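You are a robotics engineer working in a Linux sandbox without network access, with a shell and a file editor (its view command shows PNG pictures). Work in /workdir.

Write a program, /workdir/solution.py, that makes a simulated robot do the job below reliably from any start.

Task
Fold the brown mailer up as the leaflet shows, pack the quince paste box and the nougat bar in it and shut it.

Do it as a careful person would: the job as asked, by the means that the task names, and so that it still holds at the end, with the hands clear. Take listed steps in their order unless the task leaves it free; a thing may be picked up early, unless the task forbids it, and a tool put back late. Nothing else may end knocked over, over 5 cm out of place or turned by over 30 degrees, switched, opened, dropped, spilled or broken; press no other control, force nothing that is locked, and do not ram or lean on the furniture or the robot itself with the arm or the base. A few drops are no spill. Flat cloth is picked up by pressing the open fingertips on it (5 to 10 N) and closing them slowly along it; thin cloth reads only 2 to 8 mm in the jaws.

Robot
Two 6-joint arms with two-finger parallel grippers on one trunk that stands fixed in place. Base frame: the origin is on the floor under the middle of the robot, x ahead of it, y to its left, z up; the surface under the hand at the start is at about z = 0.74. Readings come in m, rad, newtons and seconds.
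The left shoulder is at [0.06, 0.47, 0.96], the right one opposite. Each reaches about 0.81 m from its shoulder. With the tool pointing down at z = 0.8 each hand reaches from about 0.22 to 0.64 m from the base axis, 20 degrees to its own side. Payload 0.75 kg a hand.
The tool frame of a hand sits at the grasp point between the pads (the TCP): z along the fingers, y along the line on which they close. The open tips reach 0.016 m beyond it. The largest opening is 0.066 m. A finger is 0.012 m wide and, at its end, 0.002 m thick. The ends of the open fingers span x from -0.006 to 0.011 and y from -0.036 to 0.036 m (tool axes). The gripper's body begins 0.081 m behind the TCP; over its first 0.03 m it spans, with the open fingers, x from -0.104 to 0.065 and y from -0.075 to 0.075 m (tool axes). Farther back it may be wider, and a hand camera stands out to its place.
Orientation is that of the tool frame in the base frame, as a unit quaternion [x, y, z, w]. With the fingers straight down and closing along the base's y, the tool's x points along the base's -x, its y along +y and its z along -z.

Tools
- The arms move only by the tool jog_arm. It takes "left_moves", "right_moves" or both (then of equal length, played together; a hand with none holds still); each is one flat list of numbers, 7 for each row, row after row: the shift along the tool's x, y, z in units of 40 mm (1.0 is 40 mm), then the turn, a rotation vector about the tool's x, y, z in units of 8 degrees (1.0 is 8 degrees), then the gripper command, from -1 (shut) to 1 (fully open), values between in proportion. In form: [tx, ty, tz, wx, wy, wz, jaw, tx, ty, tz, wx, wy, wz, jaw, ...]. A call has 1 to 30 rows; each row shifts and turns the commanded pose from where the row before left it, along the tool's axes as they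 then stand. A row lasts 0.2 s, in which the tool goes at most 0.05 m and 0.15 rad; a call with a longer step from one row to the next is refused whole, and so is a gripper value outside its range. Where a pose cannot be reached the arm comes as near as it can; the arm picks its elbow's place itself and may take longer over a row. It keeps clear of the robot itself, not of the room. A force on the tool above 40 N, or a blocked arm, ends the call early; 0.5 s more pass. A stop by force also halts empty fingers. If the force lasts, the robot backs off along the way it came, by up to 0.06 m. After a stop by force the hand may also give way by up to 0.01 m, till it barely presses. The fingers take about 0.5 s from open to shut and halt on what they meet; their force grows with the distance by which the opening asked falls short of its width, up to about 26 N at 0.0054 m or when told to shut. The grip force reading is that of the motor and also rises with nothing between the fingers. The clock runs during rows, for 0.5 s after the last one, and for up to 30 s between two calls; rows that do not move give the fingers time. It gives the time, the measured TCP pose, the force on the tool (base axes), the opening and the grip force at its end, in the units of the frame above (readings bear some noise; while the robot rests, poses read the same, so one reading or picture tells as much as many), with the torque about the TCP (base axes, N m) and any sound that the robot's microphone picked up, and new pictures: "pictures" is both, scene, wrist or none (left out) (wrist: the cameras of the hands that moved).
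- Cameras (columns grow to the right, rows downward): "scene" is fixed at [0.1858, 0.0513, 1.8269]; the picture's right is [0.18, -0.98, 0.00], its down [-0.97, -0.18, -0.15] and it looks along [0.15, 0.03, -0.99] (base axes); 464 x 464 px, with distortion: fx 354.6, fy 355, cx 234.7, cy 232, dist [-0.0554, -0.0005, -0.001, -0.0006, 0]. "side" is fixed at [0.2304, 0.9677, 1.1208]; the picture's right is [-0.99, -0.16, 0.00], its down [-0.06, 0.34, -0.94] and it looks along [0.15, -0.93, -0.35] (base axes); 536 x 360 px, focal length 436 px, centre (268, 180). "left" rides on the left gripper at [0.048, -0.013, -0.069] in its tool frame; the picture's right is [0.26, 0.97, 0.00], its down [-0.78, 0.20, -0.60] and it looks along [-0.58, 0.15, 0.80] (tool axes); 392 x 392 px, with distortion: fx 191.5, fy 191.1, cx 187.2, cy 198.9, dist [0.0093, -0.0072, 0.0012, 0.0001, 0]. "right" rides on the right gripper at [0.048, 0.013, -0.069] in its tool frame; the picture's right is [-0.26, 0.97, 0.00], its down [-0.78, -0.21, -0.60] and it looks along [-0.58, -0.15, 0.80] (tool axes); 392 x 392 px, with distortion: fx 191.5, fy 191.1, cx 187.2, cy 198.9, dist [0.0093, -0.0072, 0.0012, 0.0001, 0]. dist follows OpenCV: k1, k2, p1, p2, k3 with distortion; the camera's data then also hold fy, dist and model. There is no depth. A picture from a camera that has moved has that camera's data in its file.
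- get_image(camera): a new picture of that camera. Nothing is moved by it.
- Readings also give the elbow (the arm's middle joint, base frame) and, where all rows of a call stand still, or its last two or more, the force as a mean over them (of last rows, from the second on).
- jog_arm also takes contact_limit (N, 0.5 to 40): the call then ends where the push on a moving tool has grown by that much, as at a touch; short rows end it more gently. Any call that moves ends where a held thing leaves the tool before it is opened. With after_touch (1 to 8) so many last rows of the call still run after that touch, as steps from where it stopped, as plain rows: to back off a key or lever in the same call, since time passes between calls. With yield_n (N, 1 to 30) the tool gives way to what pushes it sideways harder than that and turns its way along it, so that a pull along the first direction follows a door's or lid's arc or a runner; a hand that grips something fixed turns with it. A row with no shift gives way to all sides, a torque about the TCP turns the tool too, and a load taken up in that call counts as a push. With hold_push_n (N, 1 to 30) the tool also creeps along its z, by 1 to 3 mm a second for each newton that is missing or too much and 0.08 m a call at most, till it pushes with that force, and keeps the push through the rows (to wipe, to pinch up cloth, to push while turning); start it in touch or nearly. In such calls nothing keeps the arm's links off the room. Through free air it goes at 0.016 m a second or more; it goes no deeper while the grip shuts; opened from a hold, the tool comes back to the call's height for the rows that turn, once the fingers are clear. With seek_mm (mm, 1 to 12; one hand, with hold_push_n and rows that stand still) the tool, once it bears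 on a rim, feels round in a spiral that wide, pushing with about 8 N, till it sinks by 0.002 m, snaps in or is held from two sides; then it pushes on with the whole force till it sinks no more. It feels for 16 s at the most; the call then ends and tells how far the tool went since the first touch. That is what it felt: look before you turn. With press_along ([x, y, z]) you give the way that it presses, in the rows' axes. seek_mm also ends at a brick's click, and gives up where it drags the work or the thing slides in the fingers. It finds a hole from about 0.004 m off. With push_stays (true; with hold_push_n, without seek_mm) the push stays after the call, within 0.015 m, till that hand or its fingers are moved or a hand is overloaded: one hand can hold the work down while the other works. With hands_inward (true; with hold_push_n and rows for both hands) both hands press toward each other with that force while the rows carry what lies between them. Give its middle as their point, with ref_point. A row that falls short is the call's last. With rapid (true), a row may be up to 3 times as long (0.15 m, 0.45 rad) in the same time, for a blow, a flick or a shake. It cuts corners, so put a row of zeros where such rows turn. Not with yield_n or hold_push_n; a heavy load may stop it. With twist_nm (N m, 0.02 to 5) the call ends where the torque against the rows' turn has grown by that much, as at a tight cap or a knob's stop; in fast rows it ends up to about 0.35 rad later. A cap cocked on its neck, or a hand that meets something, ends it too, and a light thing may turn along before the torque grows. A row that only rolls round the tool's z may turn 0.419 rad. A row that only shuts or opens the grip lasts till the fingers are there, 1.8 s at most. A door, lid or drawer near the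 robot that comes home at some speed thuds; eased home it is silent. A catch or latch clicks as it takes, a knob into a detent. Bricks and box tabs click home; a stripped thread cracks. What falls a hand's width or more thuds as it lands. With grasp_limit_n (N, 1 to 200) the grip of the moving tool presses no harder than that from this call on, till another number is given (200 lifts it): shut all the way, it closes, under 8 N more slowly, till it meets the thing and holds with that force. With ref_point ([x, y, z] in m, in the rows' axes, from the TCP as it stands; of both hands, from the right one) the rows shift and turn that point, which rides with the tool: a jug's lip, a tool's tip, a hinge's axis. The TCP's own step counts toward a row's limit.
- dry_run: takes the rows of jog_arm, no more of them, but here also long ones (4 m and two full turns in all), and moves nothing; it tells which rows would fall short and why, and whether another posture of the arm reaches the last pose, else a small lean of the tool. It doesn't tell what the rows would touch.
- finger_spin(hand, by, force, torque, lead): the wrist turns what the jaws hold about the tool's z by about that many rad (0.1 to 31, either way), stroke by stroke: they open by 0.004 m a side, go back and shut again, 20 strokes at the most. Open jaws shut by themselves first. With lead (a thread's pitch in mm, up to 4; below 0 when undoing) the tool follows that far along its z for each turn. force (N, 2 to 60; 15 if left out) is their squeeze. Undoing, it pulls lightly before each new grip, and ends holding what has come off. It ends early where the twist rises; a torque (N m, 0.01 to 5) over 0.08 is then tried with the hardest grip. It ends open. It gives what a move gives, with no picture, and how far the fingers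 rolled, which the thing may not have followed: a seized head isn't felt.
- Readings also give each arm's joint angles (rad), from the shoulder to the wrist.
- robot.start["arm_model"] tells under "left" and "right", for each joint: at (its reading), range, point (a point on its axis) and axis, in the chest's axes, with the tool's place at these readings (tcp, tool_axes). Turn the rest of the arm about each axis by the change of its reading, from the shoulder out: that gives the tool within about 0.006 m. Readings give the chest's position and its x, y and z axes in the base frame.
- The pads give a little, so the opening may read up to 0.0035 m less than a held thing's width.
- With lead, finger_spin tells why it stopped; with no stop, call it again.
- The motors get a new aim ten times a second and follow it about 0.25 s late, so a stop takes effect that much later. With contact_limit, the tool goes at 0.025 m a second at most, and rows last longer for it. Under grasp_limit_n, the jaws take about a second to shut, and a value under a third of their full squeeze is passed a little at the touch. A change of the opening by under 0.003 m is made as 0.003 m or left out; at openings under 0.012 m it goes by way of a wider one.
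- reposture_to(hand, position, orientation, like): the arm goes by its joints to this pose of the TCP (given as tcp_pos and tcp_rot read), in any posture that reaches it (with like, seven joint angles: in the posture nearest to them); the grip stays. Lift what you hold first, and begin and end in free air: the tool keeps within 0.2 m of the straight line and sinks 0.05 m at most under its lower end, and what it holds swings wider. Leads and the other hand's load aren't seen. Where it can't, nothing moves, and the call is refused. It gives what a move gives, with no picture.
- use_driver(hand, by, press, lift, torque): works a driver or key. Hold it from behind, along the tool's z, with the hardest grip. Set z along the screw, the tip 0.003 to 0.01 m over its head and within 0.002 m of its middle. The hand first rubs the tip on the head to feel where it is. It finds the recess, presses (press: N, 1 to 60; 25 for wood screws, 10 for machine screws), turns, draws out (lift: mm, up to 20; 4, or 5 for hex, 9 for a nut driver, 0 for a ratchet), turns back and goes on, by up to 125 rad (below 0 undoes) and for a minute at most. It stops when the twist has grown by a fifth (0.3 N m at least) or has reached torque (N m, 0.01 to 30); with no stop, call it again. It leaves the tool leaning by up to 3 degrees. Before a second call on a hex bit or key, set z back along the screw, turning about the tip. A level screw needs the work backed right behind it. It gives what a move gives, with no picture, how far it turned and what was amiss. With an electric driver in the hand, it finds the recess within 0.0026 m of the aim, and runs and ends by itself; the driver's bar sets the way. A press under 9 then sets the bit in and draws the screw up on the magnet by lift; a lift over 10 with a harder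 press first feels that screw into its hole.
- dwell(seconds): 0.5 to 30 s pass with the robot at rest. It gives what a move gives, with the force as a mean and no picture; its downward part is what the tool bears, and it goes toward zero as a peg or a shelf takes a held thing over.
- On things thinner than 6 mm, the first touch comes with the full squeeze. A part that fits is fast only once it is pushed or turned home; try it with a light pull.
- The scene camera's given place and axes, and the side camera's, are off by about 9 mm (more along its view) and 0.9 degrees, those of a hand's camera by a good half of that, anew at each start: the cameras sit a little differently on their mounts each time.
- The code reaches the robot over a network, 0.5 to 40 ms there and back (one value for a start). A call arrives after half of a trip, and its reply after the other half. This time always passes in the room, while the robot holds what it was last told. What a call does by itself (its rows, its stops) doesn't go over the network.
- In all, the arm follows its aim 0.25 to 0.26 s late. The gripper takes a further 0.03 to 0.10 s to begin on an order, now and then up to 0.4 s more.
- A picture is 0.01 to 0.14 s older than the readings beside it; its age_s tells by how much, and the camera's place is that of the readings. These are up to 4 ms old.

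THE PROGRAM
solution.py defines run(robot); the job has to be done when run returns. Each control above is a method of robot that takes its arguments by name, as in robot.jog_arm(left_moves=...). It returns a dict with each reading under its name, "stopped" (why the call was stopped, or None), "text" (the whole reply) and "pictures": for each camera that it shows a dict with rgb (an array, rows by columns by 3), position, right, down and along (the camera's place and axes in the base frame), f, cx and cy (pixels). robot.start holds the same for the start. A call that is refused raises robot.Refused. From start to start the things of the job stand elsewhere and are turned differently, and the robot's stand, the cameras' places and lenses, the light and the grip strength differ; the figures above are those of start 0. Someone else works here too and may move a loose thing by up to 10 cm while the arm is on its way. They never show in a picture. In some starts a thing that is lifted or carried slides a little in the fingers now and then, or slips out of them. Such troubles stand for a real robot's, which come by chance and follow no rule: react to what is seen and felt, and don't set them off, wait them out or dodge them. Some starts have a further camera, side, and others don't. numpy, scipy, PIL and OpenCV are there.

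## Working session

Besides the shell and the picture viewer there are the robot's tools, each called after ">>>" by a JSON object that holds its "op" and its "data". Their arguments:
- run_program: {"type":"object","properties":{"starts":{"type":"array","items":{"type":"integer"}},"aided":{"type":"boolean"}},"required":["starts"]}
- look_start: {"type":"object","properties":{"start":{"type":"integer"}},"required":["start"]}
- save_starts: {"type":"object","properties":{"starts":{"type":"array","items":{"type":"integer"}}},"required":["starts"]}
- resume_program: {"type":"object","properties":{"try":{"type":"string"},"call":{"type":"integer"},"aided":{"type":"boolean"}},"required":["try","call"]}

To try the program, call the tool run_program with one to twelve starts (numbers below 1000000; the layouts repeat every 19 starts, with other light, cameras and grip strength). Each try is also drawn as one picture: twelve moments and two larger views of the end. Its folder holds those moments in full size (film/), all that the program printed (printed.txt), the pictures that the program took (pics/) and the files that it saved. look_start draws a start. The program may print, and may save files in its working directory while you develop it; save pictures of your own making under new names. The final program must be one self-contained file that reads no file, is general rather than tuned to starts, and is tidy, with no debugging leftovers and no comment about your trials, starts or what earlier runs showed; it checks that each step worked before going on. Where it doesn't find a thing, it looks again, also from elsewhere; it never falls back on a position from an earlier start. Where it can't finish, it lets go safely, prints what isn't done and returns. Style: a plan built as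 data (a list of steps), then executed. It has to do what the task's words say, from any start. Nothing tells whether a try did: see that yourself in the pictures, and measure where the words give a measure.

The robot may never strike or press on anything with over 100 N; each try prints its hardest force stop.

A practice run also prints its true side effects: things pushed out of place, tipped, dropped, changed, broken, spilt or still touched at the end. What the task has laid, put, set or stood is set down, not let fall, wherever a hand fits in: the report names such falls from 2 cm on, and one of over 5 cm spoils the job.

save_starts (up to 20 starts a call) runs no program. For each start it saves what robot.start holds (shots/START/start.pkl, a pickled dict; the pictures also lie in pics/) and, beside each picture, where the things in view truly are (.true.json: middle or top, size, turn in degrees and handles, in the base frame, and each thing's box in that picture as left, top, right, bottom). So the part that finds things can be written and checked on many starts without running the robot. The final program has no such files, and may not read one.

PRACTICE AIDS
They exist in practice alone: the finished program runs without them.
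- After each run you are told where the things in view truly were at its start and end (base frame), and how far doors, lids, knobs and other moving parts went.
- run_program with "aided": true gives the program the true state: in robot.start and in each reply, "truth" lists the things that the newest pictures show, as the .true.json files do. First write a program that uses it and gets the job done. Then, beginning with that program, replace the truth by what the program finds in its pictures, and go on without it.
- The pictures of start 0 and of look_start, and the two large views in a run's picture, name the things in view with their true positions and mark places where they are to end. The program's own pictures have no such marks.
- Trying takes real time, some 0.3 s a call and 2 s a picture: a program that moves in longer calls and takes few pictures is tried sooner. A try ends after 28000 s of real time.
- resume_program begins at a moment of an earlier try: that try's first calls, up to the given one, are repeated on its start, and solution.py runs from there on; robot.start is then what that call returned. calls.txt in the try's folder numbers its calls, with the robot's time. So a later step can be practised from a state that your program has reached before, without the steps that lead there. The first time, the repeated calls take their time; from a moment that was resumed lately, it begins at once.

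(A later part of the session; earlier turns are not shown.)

```bash
cd /workdir; cat src/p2.py; cat src/p3.py
```

```text
# ---------------------------------------------------------------------------------------------
# The mailer

CARD = 3.0

# A panel hangs on its parent by a crease through `pivot` along `axis`. Its outline runs
# anticlockwise in the flat blank; `free` lists the sides of the outline that are cut edges.
Panel = namedtuple('Panel', 'parent pivot axis outline free')


def box_outline(x0, x1, y0, y1):
    return [(x0, y0), (x1, y0), (x1, y1), (x0, y1)]


def make_panels():
    ear = [(59, 90), (116.3, 90), (114.5, 115.2), (100.8, 140.3), (63, 140.3), (59.2, 136.2)]
    wing = [(122, 82), (220.8, 82), (202.5, 134.4), (167, 134.4), (152.2, 124.7), (137.3, 112.7),
            (128.5, 102.6), (123.3, 92)]
    tuck = [(229, -76.2), (266, -76), (276.5, -72), (281.5, -66.3), (284, -59), (284, 59), (281.5, 66.3),
            (276.5, 72), (266, 76), (229, 76.2)]
    panels = {
        'floor': Panel(None, None, None, box_outline(-56.5, 56.5, -93.1, 93.1), []),
        'front': Panel('floor', -56.5 * X, Y, box_outline(-117.8, -56.5, -90, 90), [3]),
        'back': Panel('floor', 56.5 * X, -Y, box_outline(56.5, 119.8, -90, 90), []),
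        'lid': Panel('back', 119.8 * X, -Y, box_outline(119.8, 229, -82, 82), []),
        'tuck': Panel('lid', 229 * X, -Y, tuck, range(9))}
    for side in (1, -1):
        for name, parent, y, outline, flip, free in (
                ('front ear', 'front', 90, ear, -1, range(1, 6)),
                ('back ear', 'back', 90, ear, 1, range(1, 6)),
                ('wing', 'lid', 82, wing, 1, range(1, 8)),
                ('outer', 'floor', 93.1, box_outline(-57.3, 57.3, 93.1, 156.1), 1, [1, 3]),
                ('top', ('outer', side), 156.1, box_outline(-54, 54, 156.1, 163), 1, []),
                ('inner', ('top', side), 163, [(-53.3, 163), (53.3, 163), (50.5, 221.6), (-50.5, 221.6)], 1,
                 [1, 2, 3])):
            outline = [(flip * a, side * b) for a, b in outline]
            if flip * side < 0:
                outline, free = outline[:1] + outline[:0:-1], [len(outline) - 1 - i for i in free]
            panels[name, side] = Panel(parent, side * y * Y, side * X, outline, free)
    return panels


PANELS = make_panels()
SLOTS = [box_outline(x0, x0 + 23, y0, y0 + 4.2)[::-1] for x0 in (-41, 18) for y0 in (83.1, -87.3)]


def panel_frame(name, angles):
    """Origin and axes that take a panel from the flat blank to its place at these crease angles."""
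    panel = PANELS[name]
    if panel.parent is None:
        return np.zeros(3), np.eye(3)
    origin, axes = panel_frame(panel.parent, angles)
    fold, pivot = turn(panel.axis, angles.get(name, 0)), panel.pivot + Z * CARD / 2
    return origin + axes @ (pivot - fold @ pivot), axes @ fold


def on_panel(name, angles, point, axes=np.eye(3)):
    origin, frame = panel_frame(name, angles)
    return origin + frame @ point, frame @ axes


def floor_frame(pose):
    """Origin and axes of the mailer's frame for a pose (x, y, yaw)."""
    return vec(pose[0], pose[1], TABLE), turn(Z, pose[2])


def side_samples(outline, sides, spacing):
    """Points along some sides of a flat outline, with the outward normal at each."""
    points, normals = [np.zeros((0, 3))], [np.zeros((0, 3))]
    for i in sides:
        start, end = vec(*outline[i], 0), vec(*outline[(i + 1) % len(outline)], 0)
        length = np.linalg.norm(end - start)
        if length > 5:
            count, along = max(1, int((length - 2) / spacing)), (end - start) / length
            points.append(start + np.outer(1 + (np.arange(count) + 0.5) / count * (length - 2), along))
            normals.append(np.tile(np.cross(along, Z), (count, 1)))
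    return np.vstack(points), np.vstack(normals)


def blank_edges():
    """Points on the cut edges of the flat blank's upper face, with their outward normals."""
    parts = [side_samples(panel.outline, panel.free, 4) for panel in PANELS.values()]
    parts += [side_samples(slot, range(4), 4) for slot in SLOTS]
    points, normals = map(np.vstack, zip(*parts))
    notch = (points[:, 0] < -117) & (abs(points[:, 1]) < 12)
    tabs = (abs(points[:, 1]) > 221) & (abs(abs(points[:, 0]) - 29.5) < 12)
    return points[~(notch | tabs)] + Z * CARD, normals[~(notch | tabs)]


BLANK_POINTS, BLANK_NORMALS = blank_edges()


# ---------------------------------------------------------------------------------------------
# Pictures

def camera_pose(picture):
    left, _, right = np.linalg.svd(np.c_[picture['right'], picture['down'], picture['along']])
    return 1000 * np.array(picture['position'], float), left @ right


def nudged(pose, change):
    return pose[0] + change[:3], cv2.Rodrigues(np.array(change[3:], float))[0] @ pose[1]


class View:
    """A picture with its camera's lens and pose."""

    def __init__(self, picture, pose=None):
        self.pose = pose or camera_pose(picture)
        self.focal = vec(picture['f'], picture.get('fy', picture['f']))
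        self.centre = vec(picture['cx'], picture['cy'])
        self.distortion = vec(*picture.get('dist', [0] * 5))
        self.rgb = np.asarray(picture['rgb'], np.float32)
        # Card and wood differ most in blue. Both are warm in colour, unlike the robot.
        self.shade = cv2.GaussianBlur(np.log(self.rgb @ np.float32([0.1, 0.3, 0.6]) + 8), (0, 0), 0.6)
        red, _, blue = cv2.split(cv2.GaussianBlur(self.rgb, (0, 0), 1.0))
        warm = ((red - blue) / (red + 10) > 0.14) & (red > 25)
        self.warm = cv2.erode(warm.astype(np.float32), np.ones((3, 3), np.uint8))

    def project(self, points, pose=None):
        origin, axes = pose or self.pose
        local = (points - origin) @ axes
        x, y = np.moveaxis(local[..., :2] / np.maximum(local[..., 2:], 0.1), -1, 0)
        k1, k2, p1, p2, k3 = self.distortion
        r = np.minimum(x * x + y * y, 3.0)
        scale = 1 + r * (k1 + r * (k2 + r * k3))
        return self.centre + self.focal * np.stack([x * scale + 2 * p1 * x * y + p2 * (r + 2 * x * x),
                                                    y * scale + 2 * p2 * x * y + p1 * (r + 2 * y * y)], -1)

    def inside(self, pixels):
        return ((pixels > 3) & (pixels < np.array(self.shade.shape[::-1]) - 4)).all(-1)

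    def plan(self, image, corner, size, grain, height):
        """The image as a map of a level plane: rows along x and columns along y from a corner."""
        points = np.stack([*np.mgrid[:size[0], :size[1]] * grain, np.full(size, height)], -1) + [*corner, TABLE]
        return cv2.remap(image, self.project(points).astype(np.float32), None, cv2.INTER_LINEAR)

    def steps(self, points, tangents, normals, reach, pose=None):
        """Across each edge point, how much brighter the inner side is at offsets up to reach.
        Returns the pixels, their outward normals, the offsets and the steps."""
        pixels = self.project(points, pose)
        along = self.project(points + tangents, pose) - pixels
        along /= np.linalg.norm(along, axis=1)[:, None] + 1e-9
        across = along[:, ::-1] * [-1, 1]
        across *= np.sign(((self.project(points + normals, pose) - pixels) * across).sum(1))[:, None]
        offsets = np.arange(-reach - 1, reach + 1.01, 0.5)
        line = pixels[:, None] + across[:, None] * offsets[:, None]
        profile = np.mean([pick(self.shade, line + k * along[:, None]) for k in (-1, 0, 1)], 0)
        return pixels, across, offsets[1:-1], profile[:, :-2] - profile[:, 2:]


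def pick(image, pixels):
    return map_coordinates(image, [pixels[..., 1], pixels[..., 0]], order=1, mode='nearest')


def strongest(offsets, steps):
    """Offset and height of the clearest step near the middle of each row."""
    rows = np.arange(len(steps))
    merit = (np.minimum(steps, 0.12) + 0.05 * steps) * np.exp(-0.5 * (offsets / offsets[-2]) ** 2)
    best = 1 + merit[:, 1:-1].argmax(1)
    for _ in range(2):
        best = best + (steps[rows, best + 1] > steps[rows, best]) - (steps[rows, best - 1] > steps[rows, best])
        best = np.clip(best, 1, len(offsets) - 2)
    before, peak, after = (steps[rows, best + k] for k in (-1, 0, 1))
    part = np.clip(0.5 * (before - after) / np.minimum(before - 2 * peak + after, -1e-6), -1, 1)
    return offsets[best] + 0.5 * part, peak


def match_blank(view, guess, reach, scales):
    """Slide the flat blank's outline over a map of the table. Returns its best pose and scale."""
    grain, low, size = 2.0, vec(-170, -290), np.array([260, 290])
    corner, whole = guess[:2] + low - reach, tuple(size + 2 * int(reach / grain))
    shade = cv2.GaussianBlur(view.plan(view.shade, corner, whole, grain, CARD), (0, 0), 1.2)
    usable = cv2.erode(view.plan(view.warm, corner, whole, grain, CARD), np.ones((5, 5), np.uint8)) > 0.9
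    fall = (-np.clip(np.dstack(np.gradient(shade)), -0.025, 0.025) * usable[..., None]).astype(np.float32)
    best = -1, None, None
    for yaw in guess[2] + np.arange(-12, 12.1, 1.5):
        for scale in scales:
            template = np.zeros((*size, 2), np.float32)
            cells = np.round(((BLANK_POINTS @ turn(Z, yaw).T)[:, :2] * scale - low) / grain).astype(int)
            template[tuple(np.clip(cells, 0, size - 1).T)] = (BLANK_NORMALS @ turn(Z, yaw).T)[:, :2]
            _, score, _, cell = cv2.minMaxLoc(cv2.matchTemplate(fall, template, cv2.TM_CCORR))
            if score > best[0]:
                best = score, vec(*(guess[:2] - reach + grain * np.array(cell[::-1])), yaw), scale
    return best[1:]


Sighting = namedtuple('Sighting', 'camera weight')


def sight_blank(view, pose, reach, scales):
    """Where the camera must have been for the flat blank to lie at `pose`, and how well each
    direction of that is known; None if the blank is not seen clearly."""
    origin, axes = floor_frame(pose)
    points, normals = BLANK_POINTS @ axes.T + origin, BLANK_NORMALS @ axes.T
    seen, scale = match_blank(view, pose, reach, scales)
    pixels = view.project((BLANK_POINTS * [scale, scale, 1]) @ turn(Z, seen[2]).T + floor_frame(seen)[0])
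    keep = view.inside(pixels)
    if keep.sum() < 60:
        return None
    camera = nudged(view.pose, least_squares(
        lambda change: np.ravel(view.project(points[keep], nudged(view.pose, change)) - pixels[keep]),
        np.zeros(6), x_scale='jac').x)
    for reach in (10, 7, 5, 4, 3, 2, 2) if len(scales) > 1 else (3, 2, 2):
        pixels, across, offsets, steps = view.steps(points, np.cross(normals, Z), normals, reach, camera)
        offset, height = strongest(offsets, steps)
        pixels = pixels + across * offset[:, None]
        clear = view.inside(pixels) & (pick(view.warm, pixels - 2.5 * across) + pick(view.warm, pixels + 5 * across) > 1.9)
        keep = clear & (height > 0.02)
        if keep.sum() < 40:
            return None

        def misfit(change):
            miss = view.project(points[keep], nudged(camera, change)) - pixels[keep]
            return np.r_[(miss * across[keep]).sum(1), change[:3] * 0.03, change[3:] * 5]

        result = least_squares(misfit, np.zeros(6), loss='cauchy', f_scale=reach / 4, x_scale='jac')
        camera = nudged(camera, result.x)
    if (abs(result.fun[:-6]) < 0.8).sum() < 0.65 * clear.sum():
        return None
    slopes = result.jac[:-6]
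    return Sighting(camera, np.linalg.cholesky(slopes.T @ slopes * 20 / len(slopes) + 1e-9 * np.eye(6)).T)


def fit_errors(arms, sightings, guess):
    """The arms' errors and the blank's pose that best explain the sightings (arm, joints, sighting),
    which were made with the blank assumed at `guess`."""
    origin, axes = floor_frame(guess)

    def unpack(values):
        errors = {arm: values[18 * i:18 * i + 18] * Arm.ERROR_SPREAD for i, arm in enumerate(arms)}
        return errors, guess + values[-3:] * [20, 20, 2]

    def misfit(values):
        errors, pose = unpack(values)
        new_origin, new_axes = floor_frame(pose)
        back, misses = axes @ new_axes.T, [0.5 * values]
        for arm, joints, (camera, weight) in sightings:
            place, frame = arm.camera(joints, errors[arm])
            twist = cv2.Rodrigues(back @ frame @ camera[1].T)[0].ravel()
            miss = weight @ np.r_[origin + back @ (place - new_origin) - camera[0], twist]
            misses.append(miss / (1 + miss @ miss / 100) ** 0.25)
        return np.concatenate(misses)

    result = least_squares(misfit, np.zeros(18 * len(arms) + 3), max_nfev=25)
    return (*unpack(result.x), np.linalg.norm(result.fun[len(result.x):].reshape(-1, 6), axis=1))


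def track(views, pose, angles, expected):
    return pose, {**angles, **expected}


def measure_good(view, good):
    return None
```

```bash
cd /workdir; cat src/p4.py
```

```text
# ---------------------------------------------------------------------------------------------
# The job's state, and the hands as the actions see them

LOOKOUT = Way(vec(50, 215, 215), lean(-90, 27, -90), OPEN)


class Hand:
    """One arm, addressed in the mailer's frame, or in its mirror image if mirror is -1."""

    def __init__(self, job, side, mirror=1):
        self.job, self.arms, self.arm = job, job.arms, job.arms.arm[side]
        self.flip = np.diag([1.0, mirror, 1])

    def placed(self, ways):
        origin, axes = floor_frame(self.job.pose)
        axes = axes @ self.flip
        return {self.arm: [Way(origin + axes @ way.point, axes @ way.axes @ self.flip, way.gap, axes @ way.force)
                           for way in ways]}

    def goal(self):
        origin, axes = floor_frame(self.job.pose)
        axes = axes @ self.flip
        return (self.arm.goal[0] - origin) @ axes, axes.T @ self.arm.goal[1] @ self.flip

    def move(self, ways, **options):
        self.arms.move(self.placed(ways), **options)

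    def travel(self, *ways):
        self.arms.travel(self.placed(ways))

    def hold(self, point, axes, gap, force, above=150):
        """Come down on a point and keep pressing on it."""
        self.travel(Way(point + above * Z, axes, gap))
        self.move([Way(point + 12 * Z, axes)])
        forces = (NO_FORCE, force[2] * Z / 2, force[2] * Z, force)
        self.move([Way(point + 2 * Z, axes, gap, each) for each in forces], step=5)

    def lift_off(self, height=150):
        point, axes = self.goal()
        self.move([Way(point, axes, None, -12 * Z)] + [Way(point + z * Z, axes) for z in (1, 12, height)])

    def pinch(self, point, axes):
        self.move([Way(point, axes, gap) for gap in (22, 8, 0, 0, 0)])


class Job:
    """What is known of the work: the mailer's pose and crease angles, and where the goods lie."""

    def __init__(self, robot):
        self.robot, self.arms = robot, Arms(robot)
        self.pose, self.angles, self.scene = None, dict.fromkeys(list(PANELS)[1:], 0.0), None
        self.goods, self.latched, self.lead = {}, set(), 1

    def hands(self, side):
        """The hand on that side and the other one, both in the frame where that side is left."""
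        return Hand(self, side, side), Hand(self, -side, side)

    def near_side(self):
        return 1 if self.pose[1] >= 0 else -1

    def chain(self):
        """The measured angles of the back wall, the lid and the tuck flap."""
        return {name: self.angles[name] for name in ('back', 'lid', 'tuck')}

    def back_off(self):
        """Stop pressing, let go of any card and draw both hands back along their fingers."""
        for arm in self.arms.arm.values():
            for _ in range(2):
                point, axes = arm.goal
                gap = arm.gap if arm.gap > 20 or axes[2, 2] < -0.7 else 20
                away = np.clip((TABLE + 190 - point[2]) / max(-axes[2, 2], 0.1), 0, 120)
                back = point - away * axes[:, 2]
                try:
                    self.arms.move({arm: [Way(point, axes, gap)] * 3 + [Way(back, axes)]}, step=15)
                    self.arms.travel({arm: [Way(vec(*back[:2], max(back[2], TABLE + 190)), axes)]})
                    break
                except Trouble:
                    continue

    def park(self):
        ways = {}
        for side in SIDES.values():
            ways.update(Hand(self, side, side).placed([LOOKOUT]))
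        self.arms.travel(ways)
        for arm in ways:
            self.arms.settle(arm)

    def scene_view(self):
        return View(self.robot.get_image(camera='scene')['pictures']['scene'], self.scene)

    def measure(self, arm, good):
        return measure_good(self.arms.view(arm), good)

    def look(self, expected):
        """Measure the mailer from both hands and from above. `expected` names the creases that
        have just been worked on, with the angles at which they should now rest."""
        self.park()
        views = [self.arms.view(arm) for arm in self.arms.arm.values()] + [self.scene_view()]
        self.pose, self.angles = track(views, self.pose, self.angles, expected)


# ---------------------------------------------------------------------------------------------
# Actions: getting ready

# Poses from which the hands' cameras see the flat blank: place, then the arguments of lean.
SURVEY = [(90, 170, 90, -180, 30, -165), (-20, 250, 140, -60, 55, 0), (-30, 130, 120, 0, 30, -180),
          (110, 210, 90, 60, 30, -120), (100, 150, 100, 0, 55, -120), (100, 140, 100, -120, 65, -15),
          (-30, 75, 120, -150, 60, 60), (0, 240, 130, -90, 65, -195), (10, 120, 80, 0, 30, 15),
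          (120, 90, 70, -120, 15, 105)]
TABLE_MIDDLE = vec(330, 20, 0)


def calibrate(job, _):
    """Find the flat blank, and use its outline to measure the errors of the arms and cameras."""
    arms = list(job.arms.arm.values())
    job.pose, job.scene = TABLE_MIDDLE, None
    for arm in arms:
        arm.errors = np.zeros(18)
        job.arms.settle(arm)
    job.park()
    views = [job.scene_view()] + [job.arms.view(arm) for arm in arms]
    guess = np.median([match_blank(view, TABLE_MIDDLE, 200, [1])[0] for view in views], axis=0)
    job.pose = vec(330, np.clip(guess[1] / 2, -50, 50), 0)
    sightings = []
    for x, y, z, *attitude in SURVEY:
        ways = {}
        for side in SIDES.values():
            hand, way = Hand(job, side, side), Way(vec(x, y, z), lean(*attitude), OPEN)
            aside = vec(50, 240, 150)
            ways.update(hand.placed([Way(aside, hand.goal()[1]), Way(aside, way.axes), way, way]))
        job.arms.travel(ways)
        for arm in arms:
            sighting = sight_blank(job.arms.view(arm), guess, 70, np.arange(0.85, 1.16, 0.05))
            if sighting:
                sightings.append((arm, arm.joints, sighting))
    errors, pose, misses = fit_errors(arms, sightings, guess)
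    agreed = [arm for (arm, _, _), miss in zip(sightings, misses) if miss < 6]
    if min(agreed.count(arm) for arm in arms) < 7:
        raise Trouble('the cameras did not agree on where the blank lies')
    for arm in arms:
        arm.errors = errors[arm]
        arm.goal = arm.fingertips(arm.aim)
    job.pose = pose
    job.lead = job.near_side()
    job.park()
    sighting = sight_blank(job.scene_view(), pose, 70, [1])
    if sighting is None:
        raise Trouble('the blank is not seen from above')
    job.scene = sighting.camera


def flat_place(job):
    """Where both hands reach the lid of the flat blank."""
    return vec(min(job.pose[0], 318), np.clip(job.pose[1], -45, 45))


def folding_place(job):
    """Where both hands reach all walls, and a hand fits between the robot and the front wall."""
    return vec(378, np.clip(job.pose[1], -40, 40))


def packing_place(_):
    """Where both hands reach into the mailer while they lean away from its walls."""
    return vec(362, 20)


def drag(job, place):
    """Press two fingertips on the mailer's floor and slide it to a place, square to the robot."""
    _, hand = job.hands(-job.near_side())
    hand.hold(vec(-5, -5, 0), OVER_FLOOR, OPEN, -15 * Z)
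    start, axes = hand.arm.goal
    origin, frame = floor_frame(job.pose)
    end = vec(*place(job), TABLE) + (start - origin) @ frame
    pull = 9 * (end - start) / np.linalg.norm(end - start) - 15 * Z
    ways = [Way(start, axes, OPEN, pull)] + [Way(end, frame.T @ axes, OPEN, pull)] * 2
    job.arms.move({hand.arm: ways + [ways[-1]._replace(force=-15 * Z)]}, step=10, sweep=2)
    job.pose = vec(*place(job), 0)
    hand.lift_off()


# ---------------------------------------------------------------------------------------------
# Actions: the front and back walls

PINCH = facing(Y, 90)          # takes a panel by its faces from the left
OVER_FLOOR = lean(0, 0, 179)   # with the bulky side of the hand away from the lid
BETWEEN_WALLS = lean(90, 8, -90)


def pry(hand, hinge, outward, radius, profile, finger=1):
    """Raise a flap that lies flat. One fingertip, pressed to the table, pushes on the flap's cut
    edge and carries it up by friction. The profile's rows give the flap's angle, the push toward
    the crease, the hand's tilt and the lifting force."""
    angles, pushes, tilts, lifts = np.array(profile, float).T
    edge, push = hinge + outward * radius, -pushes[0] * outward

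    def tip(point, force=NO_FORCE, tilt=tilts[0]):
        return by_finger(point, facing(outward, tilt, finger), finger, OPEN, force)

    def carry(angle):
        along, across = slope(outward, angle), slope(outward, angle + 90)
        force = across * np.interp(angle, angles, lifts) - along * np.interp(angle, angles, pushes)
        return tip(hinge + along * (radius - 1), force, np.interp(angle, angles, tilts))

    hand.travel(tip(edge + 10 * outward + 150 * Z))
    hand.move([tip(edge + 10 * outward + 90 * Z), tip(edge + 8 * outward + 12 * Z)])
    hand.move([tip(edge + 5 * outward + 4 * Z), tip(edge + 5 * outward, -2 * Z), tip(edge + 4 * outward - Z, -8 * Z),
               tip(edge - Z, -4 * (Z + outward)), tip(edge - outward - Z, -min(pushes[0], 10) * outward - 4 * Z)]
              + [tip(edge - outward - Z, push - down * Z) for down in (13, 22, 22, 13, 5)], step=3)
    hand.move([carry(angle) for angle in np.linspace(0, angles[-1], int(angles[-1] / 5) + 1)]
              + [carry(angles[-1])] * 5, step=50)
    rest = slope(outward, 0.4 * angles[-1])
    hand.move([carry(angles[-1])._replace(force=NO_FORCE), carry(0.7 * angles[-1])._replace(force=NO_FORCE),
               tip(hinge + rest * (radius + 6)), tip(hinge + rest * (radius + 15) + 10 * Z)], step=8)
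    hand.move([tip(hinge + rest * (radius + 15) + 130 * Z)])


def hold_lid(hand):
    hand.hold(vec(175, -55, 3), lean(90, 30, 90), OPEN, vec(0, 6, -24))


def pry_wing(job, side):
    work, other = job.hands(side)
    hold_lid(other)
    pry(work, vec(182, 82, 0), Y, 52.4, [(0, 14, 5, 0), (17, 14, 5, 1.5), (35, 14, 5, 2.2)])
    other.lift_off()


def lift_back_wall(job, side):
    """Scoop up the raised wing, take it between the fingers and lift lid and back wall with it."""
    work, other = job.hands(side)
    if job.angles['back'] < 8:
        hold_lid(other)
        hinge, axes, along = vec(182, 82, 1.5), facing(Y, 42), slope(Y, 48)

        def tip(point, gap=OPEN):
            return by_finger(point, axes, 1, gap)

        work.travel(tip(vec(182, 150, 120)))
        work.move([tip(vec(182, 150, 25)), tip(vec(182, 145, 6))], step=15)
        work.move([tip(vec(182, 140, 1.5)), tip(vec(182, 122, 1.5))]
                  + [tip(hinge + 52 * slope(Y, a) - 15 * along - 1.5 * slope(Y, a + 90)) for a in (20, 30, 40, 48)]
                  + [tip(hinge + r * along - 2 * slope(Y, 138), gap) for r, gap in ((37, 43), (15, 23))], step=5)
        work.pinch(hinge + 15 * along, axes)
        other.lift_off(40)
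        other.travel(Way(vec(-15, -30, 60), OVER_FLOOR))
        other.hold(vec(-15, -15, 0), OVER_FLOOR, OPEN, -26 * Z, above=40)
    else:
        other.hold(vec(-15, -15, 0), OVER_FLOOR, OPEN, -26 * Z)
        grip_lid(work, job.chain(), 182, 97)

    def grip(back, lid, wing, y=97, gap=0):
        return Way(*on_panel(('wing', 1), {'back': back, 'lid': lid, ('wing', 1): wing}, vec(182, y, 1.5), PINCH), gap)

    path = ((15, -8, 45), (35, -15, 35), (60, -20, 18), (80, -20, 5), (102, -20, 0))
    work.move([grip(*each) for each in path if each[0] > job.angles['back']], step=8, sweep=4.5)
    job.arms.wait(8)
    work.move([grip(80, -12, 0), grip(54, -3, 0)], step=8, sweep=4.5)
    work.move([grip(54, -3, 0, y, 33) for y in (97, 97, 180)], step=20)
    other.lift_off()


def grip_lid(hand, angles, x, y):
    """Come in from the side over the wing and pinch the lid."""
    hand.travel(Way(*on_panel('lid', angles, vec(x, 190, 5), PINCH), OPEN))
    hand.move([Way(*on_panel('lid', angles, vec(x, each, 1.5), PINCH)) for each in (170, y)], step=20)
    hand.pinch(*on_panel('lid', angles, vec(x, y, 1.5), PINCH))


def hold_for_front(hand):
    hand.hold(vec(30, -58, 0), lean(90, 25, -90), 0, vec(-8, 0, -26))


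def pry_front_wall(job, side):
    work, other = job.hands(side)
    hold_for_front(other)
    pry(work, vec(-56.5, -28, 0), -X, 61.3, [(0, 18, 5, 0), (17, 18, 5, 2.4), (52, 18, 5, 4.5)], finger=-1)
    other.lift_off()


def front_finger(angle, gap, force):
    """One finger behind the front wall, holding it at an angle."""
    tilt, depth = np.interp(angle, [22, 60], [8, 15]), np.interp(angle, [22, 60], [17, 12])
    across = slope(-X, angle + 90)
    point = vec(-56.5, 35, 1.5) + 61.3 * slope(-X, angle) - depth * slope(-X, max(angle, 90 - tilt)) - 1.5 * across
    return by_finger(point, turn(X, -15) @ facing(-X, tilt, -1), -1, gap, force * across)


def fold_front_wall(job, side):
    """Card springs back, so the wall is bent far past upright and held there for a while."""
    work, other = job.hands(side)
    hold_for_front(other)
    start = front_finger(22, OPEN, 0)
    work.travel(by_finger(vec(-130, 35, 150), start.axes, -1, OPEN))
    work.move([by_finger(point, start.axes, -1, OPEN) for point in (vec(-130, 35, 30), vec(-124, 35, 8))], step=15)
    work.move([front_finger(angle, np.interp(angle, [60, 120], [OPEN, 33]),
                            np.interp(angle, [22, 60, 75, 80, 148], [0.8, 5, 5.8, 7.6, 12.6]))
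               for angle in (22, *range(30, 141, 10), 148)], step=6)
    job.arms.wait(11)
    ways = [front_finger(angle, 33 if angle > 110 else OPEN, max(0, angle - 90) / 6) for angle in range(135, 74, -15)]
    work.move(ways + [ways[-1]._replace(point=ways[-1].point + vec(-5, 0, 100))], step=10)
    other.lift_off()


def lid_grip(back, lid, forward=0, up=0, y=66, gap=0):
    return Way(*on_panel('lid', {'back': back, 'lid': lid}, vec(185, y, 1.5), PINCH), gap, vec(forward, 0, up))


def fold_back_wall(job, side):
    """Bend the back wall far past upright by way of the lid, which is bent backward meanwhile."""
    work, other = job.hands(side)
    other.hold(vec(-10, -5, 0), OVER_FLOOR, OPEN, vec(5, 0, -26))
    grip_lid(work, job.chain(), 185, 66)
    path = ((52, -15, -10, -10), (68, -38, -8, -8), (82, -54, -8, -8), (96, -64, -8, -9), (108, -70, -7, -10))
    work.move([lid_grip(*each) for each in path if each[0] > job.angles['back'] + 3], step=5, sweep=3)
    other.lift_off(80)
    other.move([Way(vec(-45, -40, 120), OVER_FLOOR), Way(vec(-45, -200, 150), OVER_FLOOR)])
    for each in ((130, -72, -4, -16), (146, -76, -2, -22), (158, -80, -2, -26)):
        work.move([lid_grip(*each)], step=5, sweep=3)
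    job.arms.wait(12)
    path = ((140, -74, -2, -15), (128, -66, -3, -10), (108, -56, -2, -4), (92, -46))
    work.move([lid_grip(*each) for each in path], step=8, sweep=4.5)
    work.move([lid_grip(92, -46, y=y, gap=43) for y in (66, 66, 66, 180)], step=20)


def ear_finger(end, angle):
    """The shut fingers holding the ear of the front (end -1) or back (end 1) wall at an angle."""
    along = turn(Z, end * angle) @ Y
    across, yaw = end * np.cross(Z, along), (end > 0) * np.interp(angle, [0, 80], [0, 22])
    point = vec(end * 60 + 1.5, 90, 18) + 40 * along - across * np.interp(angle, [0, 60, 90], [10, 6, 5])
    return Way(point, lean(yaw - 90, 40, yaw - 90), 0, across * np.interp(angle, [0, 17, 125], [0, 1.2, 4.3]))


def fold_ears(job, side):
    """The open hand that holds the floor also keeps the two walls from leaning in."""
    work, other = job.hands(side)
    other.hold(vec(0, -45, 0), BETWEEN_WALLS, OPEN, -20 * Z)
    for name, end, start in (('front ear', -1, vec(-102, 120, 17)), ('back ear', 1, vec(126, 113, 17))):
        if job.angles[name, side] < EAR_IN:
            axes = ear_finger(end, 0).axes
            work.travel(Way(start + vec(0, 90, 45), axes, 0))
            work.move([Way(start + vec(0, 35, 5), axes), Way(start, axes)], step=20)
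            work.move([ear_finger(end, angle) for angle in (*range(-20, 101, 20), 112, 125)], step=8)
            job.arms.wait(10)
            ways = [ear_finger(end, angle)._replace(force=NO_FORCE) for angle in (100, 75, 55)]
            work.move(ways + [ways[-1]._replace(point=ways[-1].point + vec(0, 80, 45))], step=15)
    other.lift_off()


def hold_between_walls(hand):
    hand.hold(vec(0, -45, 0), BETWEEN_WALLS, 16, vec(0, 5, -26))


def square_walls(job, side):
    """Within some ten degrees a crease stays where it is put: set both walls upright."""
    work, other = job.hands(side)
    hold_between_walls(other)
    if job.angles['front'] < UPRIGHT:
        axes = turn(X, -15) @ facing(-X, 8, -1)

        def behind(angle, rise=0):
            point = vec(-56.5, 45, 1.5 + rise) + 48 * slope(-X, angle) - 1.5 * slope(-X, angle + 90)
            return by_finger(point, axes, -1, 43)

        work.travel(behind(58, 120))
        work.move([behind(58)])
        work.move([behind(92)] * 2, step=6)
        work.move([behind(75), behind(75, 120)])
    if job.angles['back'] < UPRIGHT:
        work.travel(LOOKOUT)
        grip_lid(work, job.chain(), 185, 72)
        work.move([lid_grip(91, -46, -2, -2, y=72)] * 2, step=5, sweep=3)
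        work.move([lid_grip(91, -46, y=y, gap=43) for y in (72, 72, 72, 180)], step=20)
    other.lift_off()


# ---------------------------------------------------------------------------------------------
# Actions: the side walls

def pry_side_wall(job, side):
    """The hand first tilts about its inner fingertip, which keeps the outer wall down."""
    work, other = job.hands(side)
    hold_between_walls(other)
    pry(work, vec(0, 159.5, 0), Y, 62.1, [(0, 7, 4.5, 0), (10, 9.5, -5.5, 0.4), (20, 12, -5.5, 0.8),
                                          (30, 12, -5.5, 1.2), (45, 12, -0.5, 1.6), (60, 8, 4.5, 1.9)])
    other.lift_off()


def rolling_finger(outer, top, inner, lever, tilt, gap, force):
    """The inner fingertip bearing on the inner wall, `lever` from its crease. With no gap given,
    the outer finger stands against the upright outer wall."""
    axes, flank, angle = facing(Y, tilt), 118 - tilt, outer + top + inner
    end, _ = on_panel(('inner', 1), {('outer', 1): outer, ('top', 1): top, ('inner', 1): inner}, 221.6 * Y)
    point = end - slope(Y, max(angle, flank)) * min(58.6 - lever, (end[2] - 3) / slope(Y, flank)[2] if angle < flank else 99)
    point = point + axes[:, 1] * np.interp(angle + tilt, [180, 225], [2, 0])
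    if gap is None:
        gap = (94.6 - point[1]) / np.cos(np.radians(tilt))
    return by_finger(point, axes, -1, gap, slope(Y, angle + 90) * force)


ROLL_UP = [(0, 1, 23, 39, 40, 0, 0), (6, 4, 31, 39, 41, 0, 1), (13, 7, 38, 39, 42, 0, 2), (24, 10, 43, 39, 46, 0, 2),
           (40, 10, 42, 35, 50, 0, 2), (58, 10, 42, 28, 45, 10, 3), (76, 10, 42, 20, 38, 18, 4),
           (90, 15, 44, 15, 30, 20, 8), (90, 45, 46, 14, 30, None, 9), (90, 70, 46, 14, 30, None, 9),
           (90, 98, 46, 14, 30, None, 9)]
ROLL_IN = [(90, 95, 58, 24, 18, None, 6), (90, 92, 72, 34, 5, None, 3)]


def roll_side_wall(job, side):
    """Raise the outer wall, roll the inner wall over the ears, squeeze the two together and press
    the roll down till its tabs click into the floor."""
    work, other = job.hands(side)
    hold_between_walls(other)
    start = rolling_finger(*ROLL_UP[0])
    work.travel(start._replace(point=start.point + vec(0, 35, 80)))
    work.move([start._replace(point=start.point + vec(0, 25, 4))])
    for each in ROLL_UP:
        work.move([rolling_finger(*each)], step=6, sweep=4)
    job.arms.wait(8)
    for each in ROLL_IN:
        work.move([rolling_finger(*each)], step=6, sweep=4)
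    job.arms.heard, down = '', lean(0, 0, 0)
    for gap, z in ((25, 28), (29, 12), (25, 12), (22, 12), (19, 12), (16, 12), (12, 12), (9, 12)):
        work.move([by_finger(vec(0, 95, z), down, 1, gap)] * 2, step=5)
    work.move([Way(vec(0, 89, 13), down, 33)] * 3 + [Way(vec(0, 89, 120), down)], step=15)
    other.lift_off()
    other.travel(Way(vec(0, -200, 200), BETWEEN_WALLS))
    across = lean(0, 0, 90)
    work.travel(Way(vec(0, 88, 120), across, 60))
    job.arms.settle(work.arm)
    work.move([Way(vec(0, 88, 75), across)], step=15)
    work.move([Way(vec(0, 88, 66), across, 60, -force * Z) for force in (0, 8, 16, 22, 22, 22, 10, 0)], step=4)
    work.move([Way(vec(0, 88, 150), across)])
    if 'click' in job.arms.heard:
        job.latched.add(side)


# ---------------------------------------------------------------------------------------------
# Actions: the lid

def fold_wing(job, side):
    """Turn the wing up between the fingers, then push it over and squeeze it flat on the lid."""
    work, other = job.hands(side)
    chain, start = job.chain(), job.angles['wing', side]
    other.hold(vec(-5, -20, 0), lean(60, 8, 180), 0, vec(0, 3, -24))

    def grip(wing, y, gap):
        point, axes = vec(180 + (y - 107) * 0.466, y, 1.5), turn(Z, -25) @ PINCH
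        return Way(*on_panel(('wing', 1), {**chain, ('wing', 1): wing}, point, axes), gap)

    def astride(y, gap, force=0):
        return by_finger(*on_panel('lid', chain, vec(182, y, -1.5), PINCH), 1, gap, -force * Y)

    if start < 45:
        work.travel(grip(start, 185, 43))
        work.move([grip(start, 107, 43)], step=20)
        work.pinch(*grip(start, 107, 0)[:2])
        work.move([grip(wing, 107, 0) for wing in (20, 35, 50, 65, 80, 92) if wing > start], sweep=4.5)
        job.arms.wait(7)
        work.move([grip(75, 107, 0), grip(55, 107, 0)], sweep=4.5)
        work.move([grip(55, 107, 23)] * 3 + [grip(55, 165, 23)], step=15)
        work.move([astride(160, 31)])
    else:
        work.travel(astride(170, 31))
    path = ((120, 31, 0), (105, 34, 2), (95, 39, 3), (83, 42, 5), (65, 42, 6), (45, 42, 6), (30, 42, 2), (30, 34, 0),
            (30, 27, 0))
    work.move([astride(*each) for each in path for _ in range(3)], step=6)
    job.arms.wait(10)
    work.move([astride(30, 64)] * 3 + [astride(175, 64)], step=15)
    other.lift_off()


def hold_by_side_wall(hand):
    """The flank of the shut fingers lies on the side wall's top."""
    hand.hold(vec(-5, -88.5, 67.5), lean(90, 72, 0), 0, vec(0, 3, -20), above=60)


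def crease_tuck(job, side):
    """Take the tuck flap from the side and carry it forward, bending it and the lid."""
    work, other = job.hands(side)
    chain = job.chain()

    def grip(lid, tuck, y=63, gap=0):
        angles = {**chain, 'lid': lid, 'tuck': tuck}
        return Way(*on_panel('tuck', angles, vec(262, y, 1.5), PINCH @ turn(Z, 180)), gap)

    hold_by_side_wall(other)
    work.travel(grip(chain['lid'], chain['tuck'], 160, 43))
    work.move([grip(chain['lid'], chain['tuck'], 63, 43)], step=20)
    work.pinch(*grip(chain['lid'], chain['tuck'])[:2])
    path = ((-35, 12), (-20, 30), (0, 48), (15, 60), (25, 68), (35, 76), (42, 80), (50, 85))
    work.move([grip(*each) for each in path if each[0] > chain['lid']], step=10, sweep=4.5)
    job.arms.wait(9)
    work.move([grip(32, 66), grip(14, 49)], step=10, sweep=4.5)
    work.move([grip(14, 49, y, 26) for y in (63, 63, 63, 170)], step=15)
    other.lift_off(60)


def shutting_finger(panel, lid, tuck, lever, tilt, gap, force):
    """The front finger on the outside of the tuck flap, or the rear finger on the lid."""
    crease, finger = (229, -1) if panel == 'tuck' else (119.8, 1)
    point, frame = on_panel(panel, {'back': 90, 'lid': lid, 'tuck': tuck}, vec(crease + lever, -30, 0))
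    axes = turn(X, -26) @ lean(0, tilt, -90)
    lift = 2.5 * (frame[2, 2] ** 2 if panel == 'tuck' else 1)
    return by_finger(point + lift * Z, axes, finger * np.sign(axes[0, 1]), gap, frame[:, 2] * force)


SHUTTING = [('tuck', 20, 49, 35, 0, 45, 0), ('tuck', 36, 56, 35, 3, 45, 1), ('tuck', 45, 62, 35, 7, 45, 2),
            ('tuck', 57, 75, 33, 16, 45, 3), ('tuck', 59, 95, 33, 18, 45, 5), ('tuck', 60, 113, 33, 18, 45, 6),
            ('tuck', 65, 111, 31, 20, 45, 6), ('tuck', 70, 108, 28, 22, 45, 6),
            ('lid', 71, 0, 64, 20, 52, 4), ('lid', 78, 0, 64, 10, 60, 5), ('lid', 85, 0, 64, 3, 64, 6),
            ('lid', 90, 0, 64, 0, 64, 10)]


def shut_lid(job, side):
    """One finger steers the tuck flap in behind the front wall; the other then presses the lid."""
    work, other = job.hands(side)
    lid = min(job.angles['lid'], 55)
    hold_by_side_wall(other)
    start = shutting_finger('tuck', lid - 7, job.angles['tuck'] - 4, 35, 0, 45, 0)
    work.travel(start._replace(point=start.point + vec(-10, 190, 30)))
    work.move([start._replace(point=start.point + 20 * Z)])
    work.move([start], step=6)
    for each in SHUTTING:
        if each[1] > lid:
            work.move([shutting_finger(*each)], step=6, sweep=3.5)
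    job.arms.wait(12)
    point, axes = work.goal()
    work.move([Way(point + shift, axes) for shift in (0 * Z, 30 * Z, vec(0, 100, 100))], step=10)
    other.lift_off(60)
```

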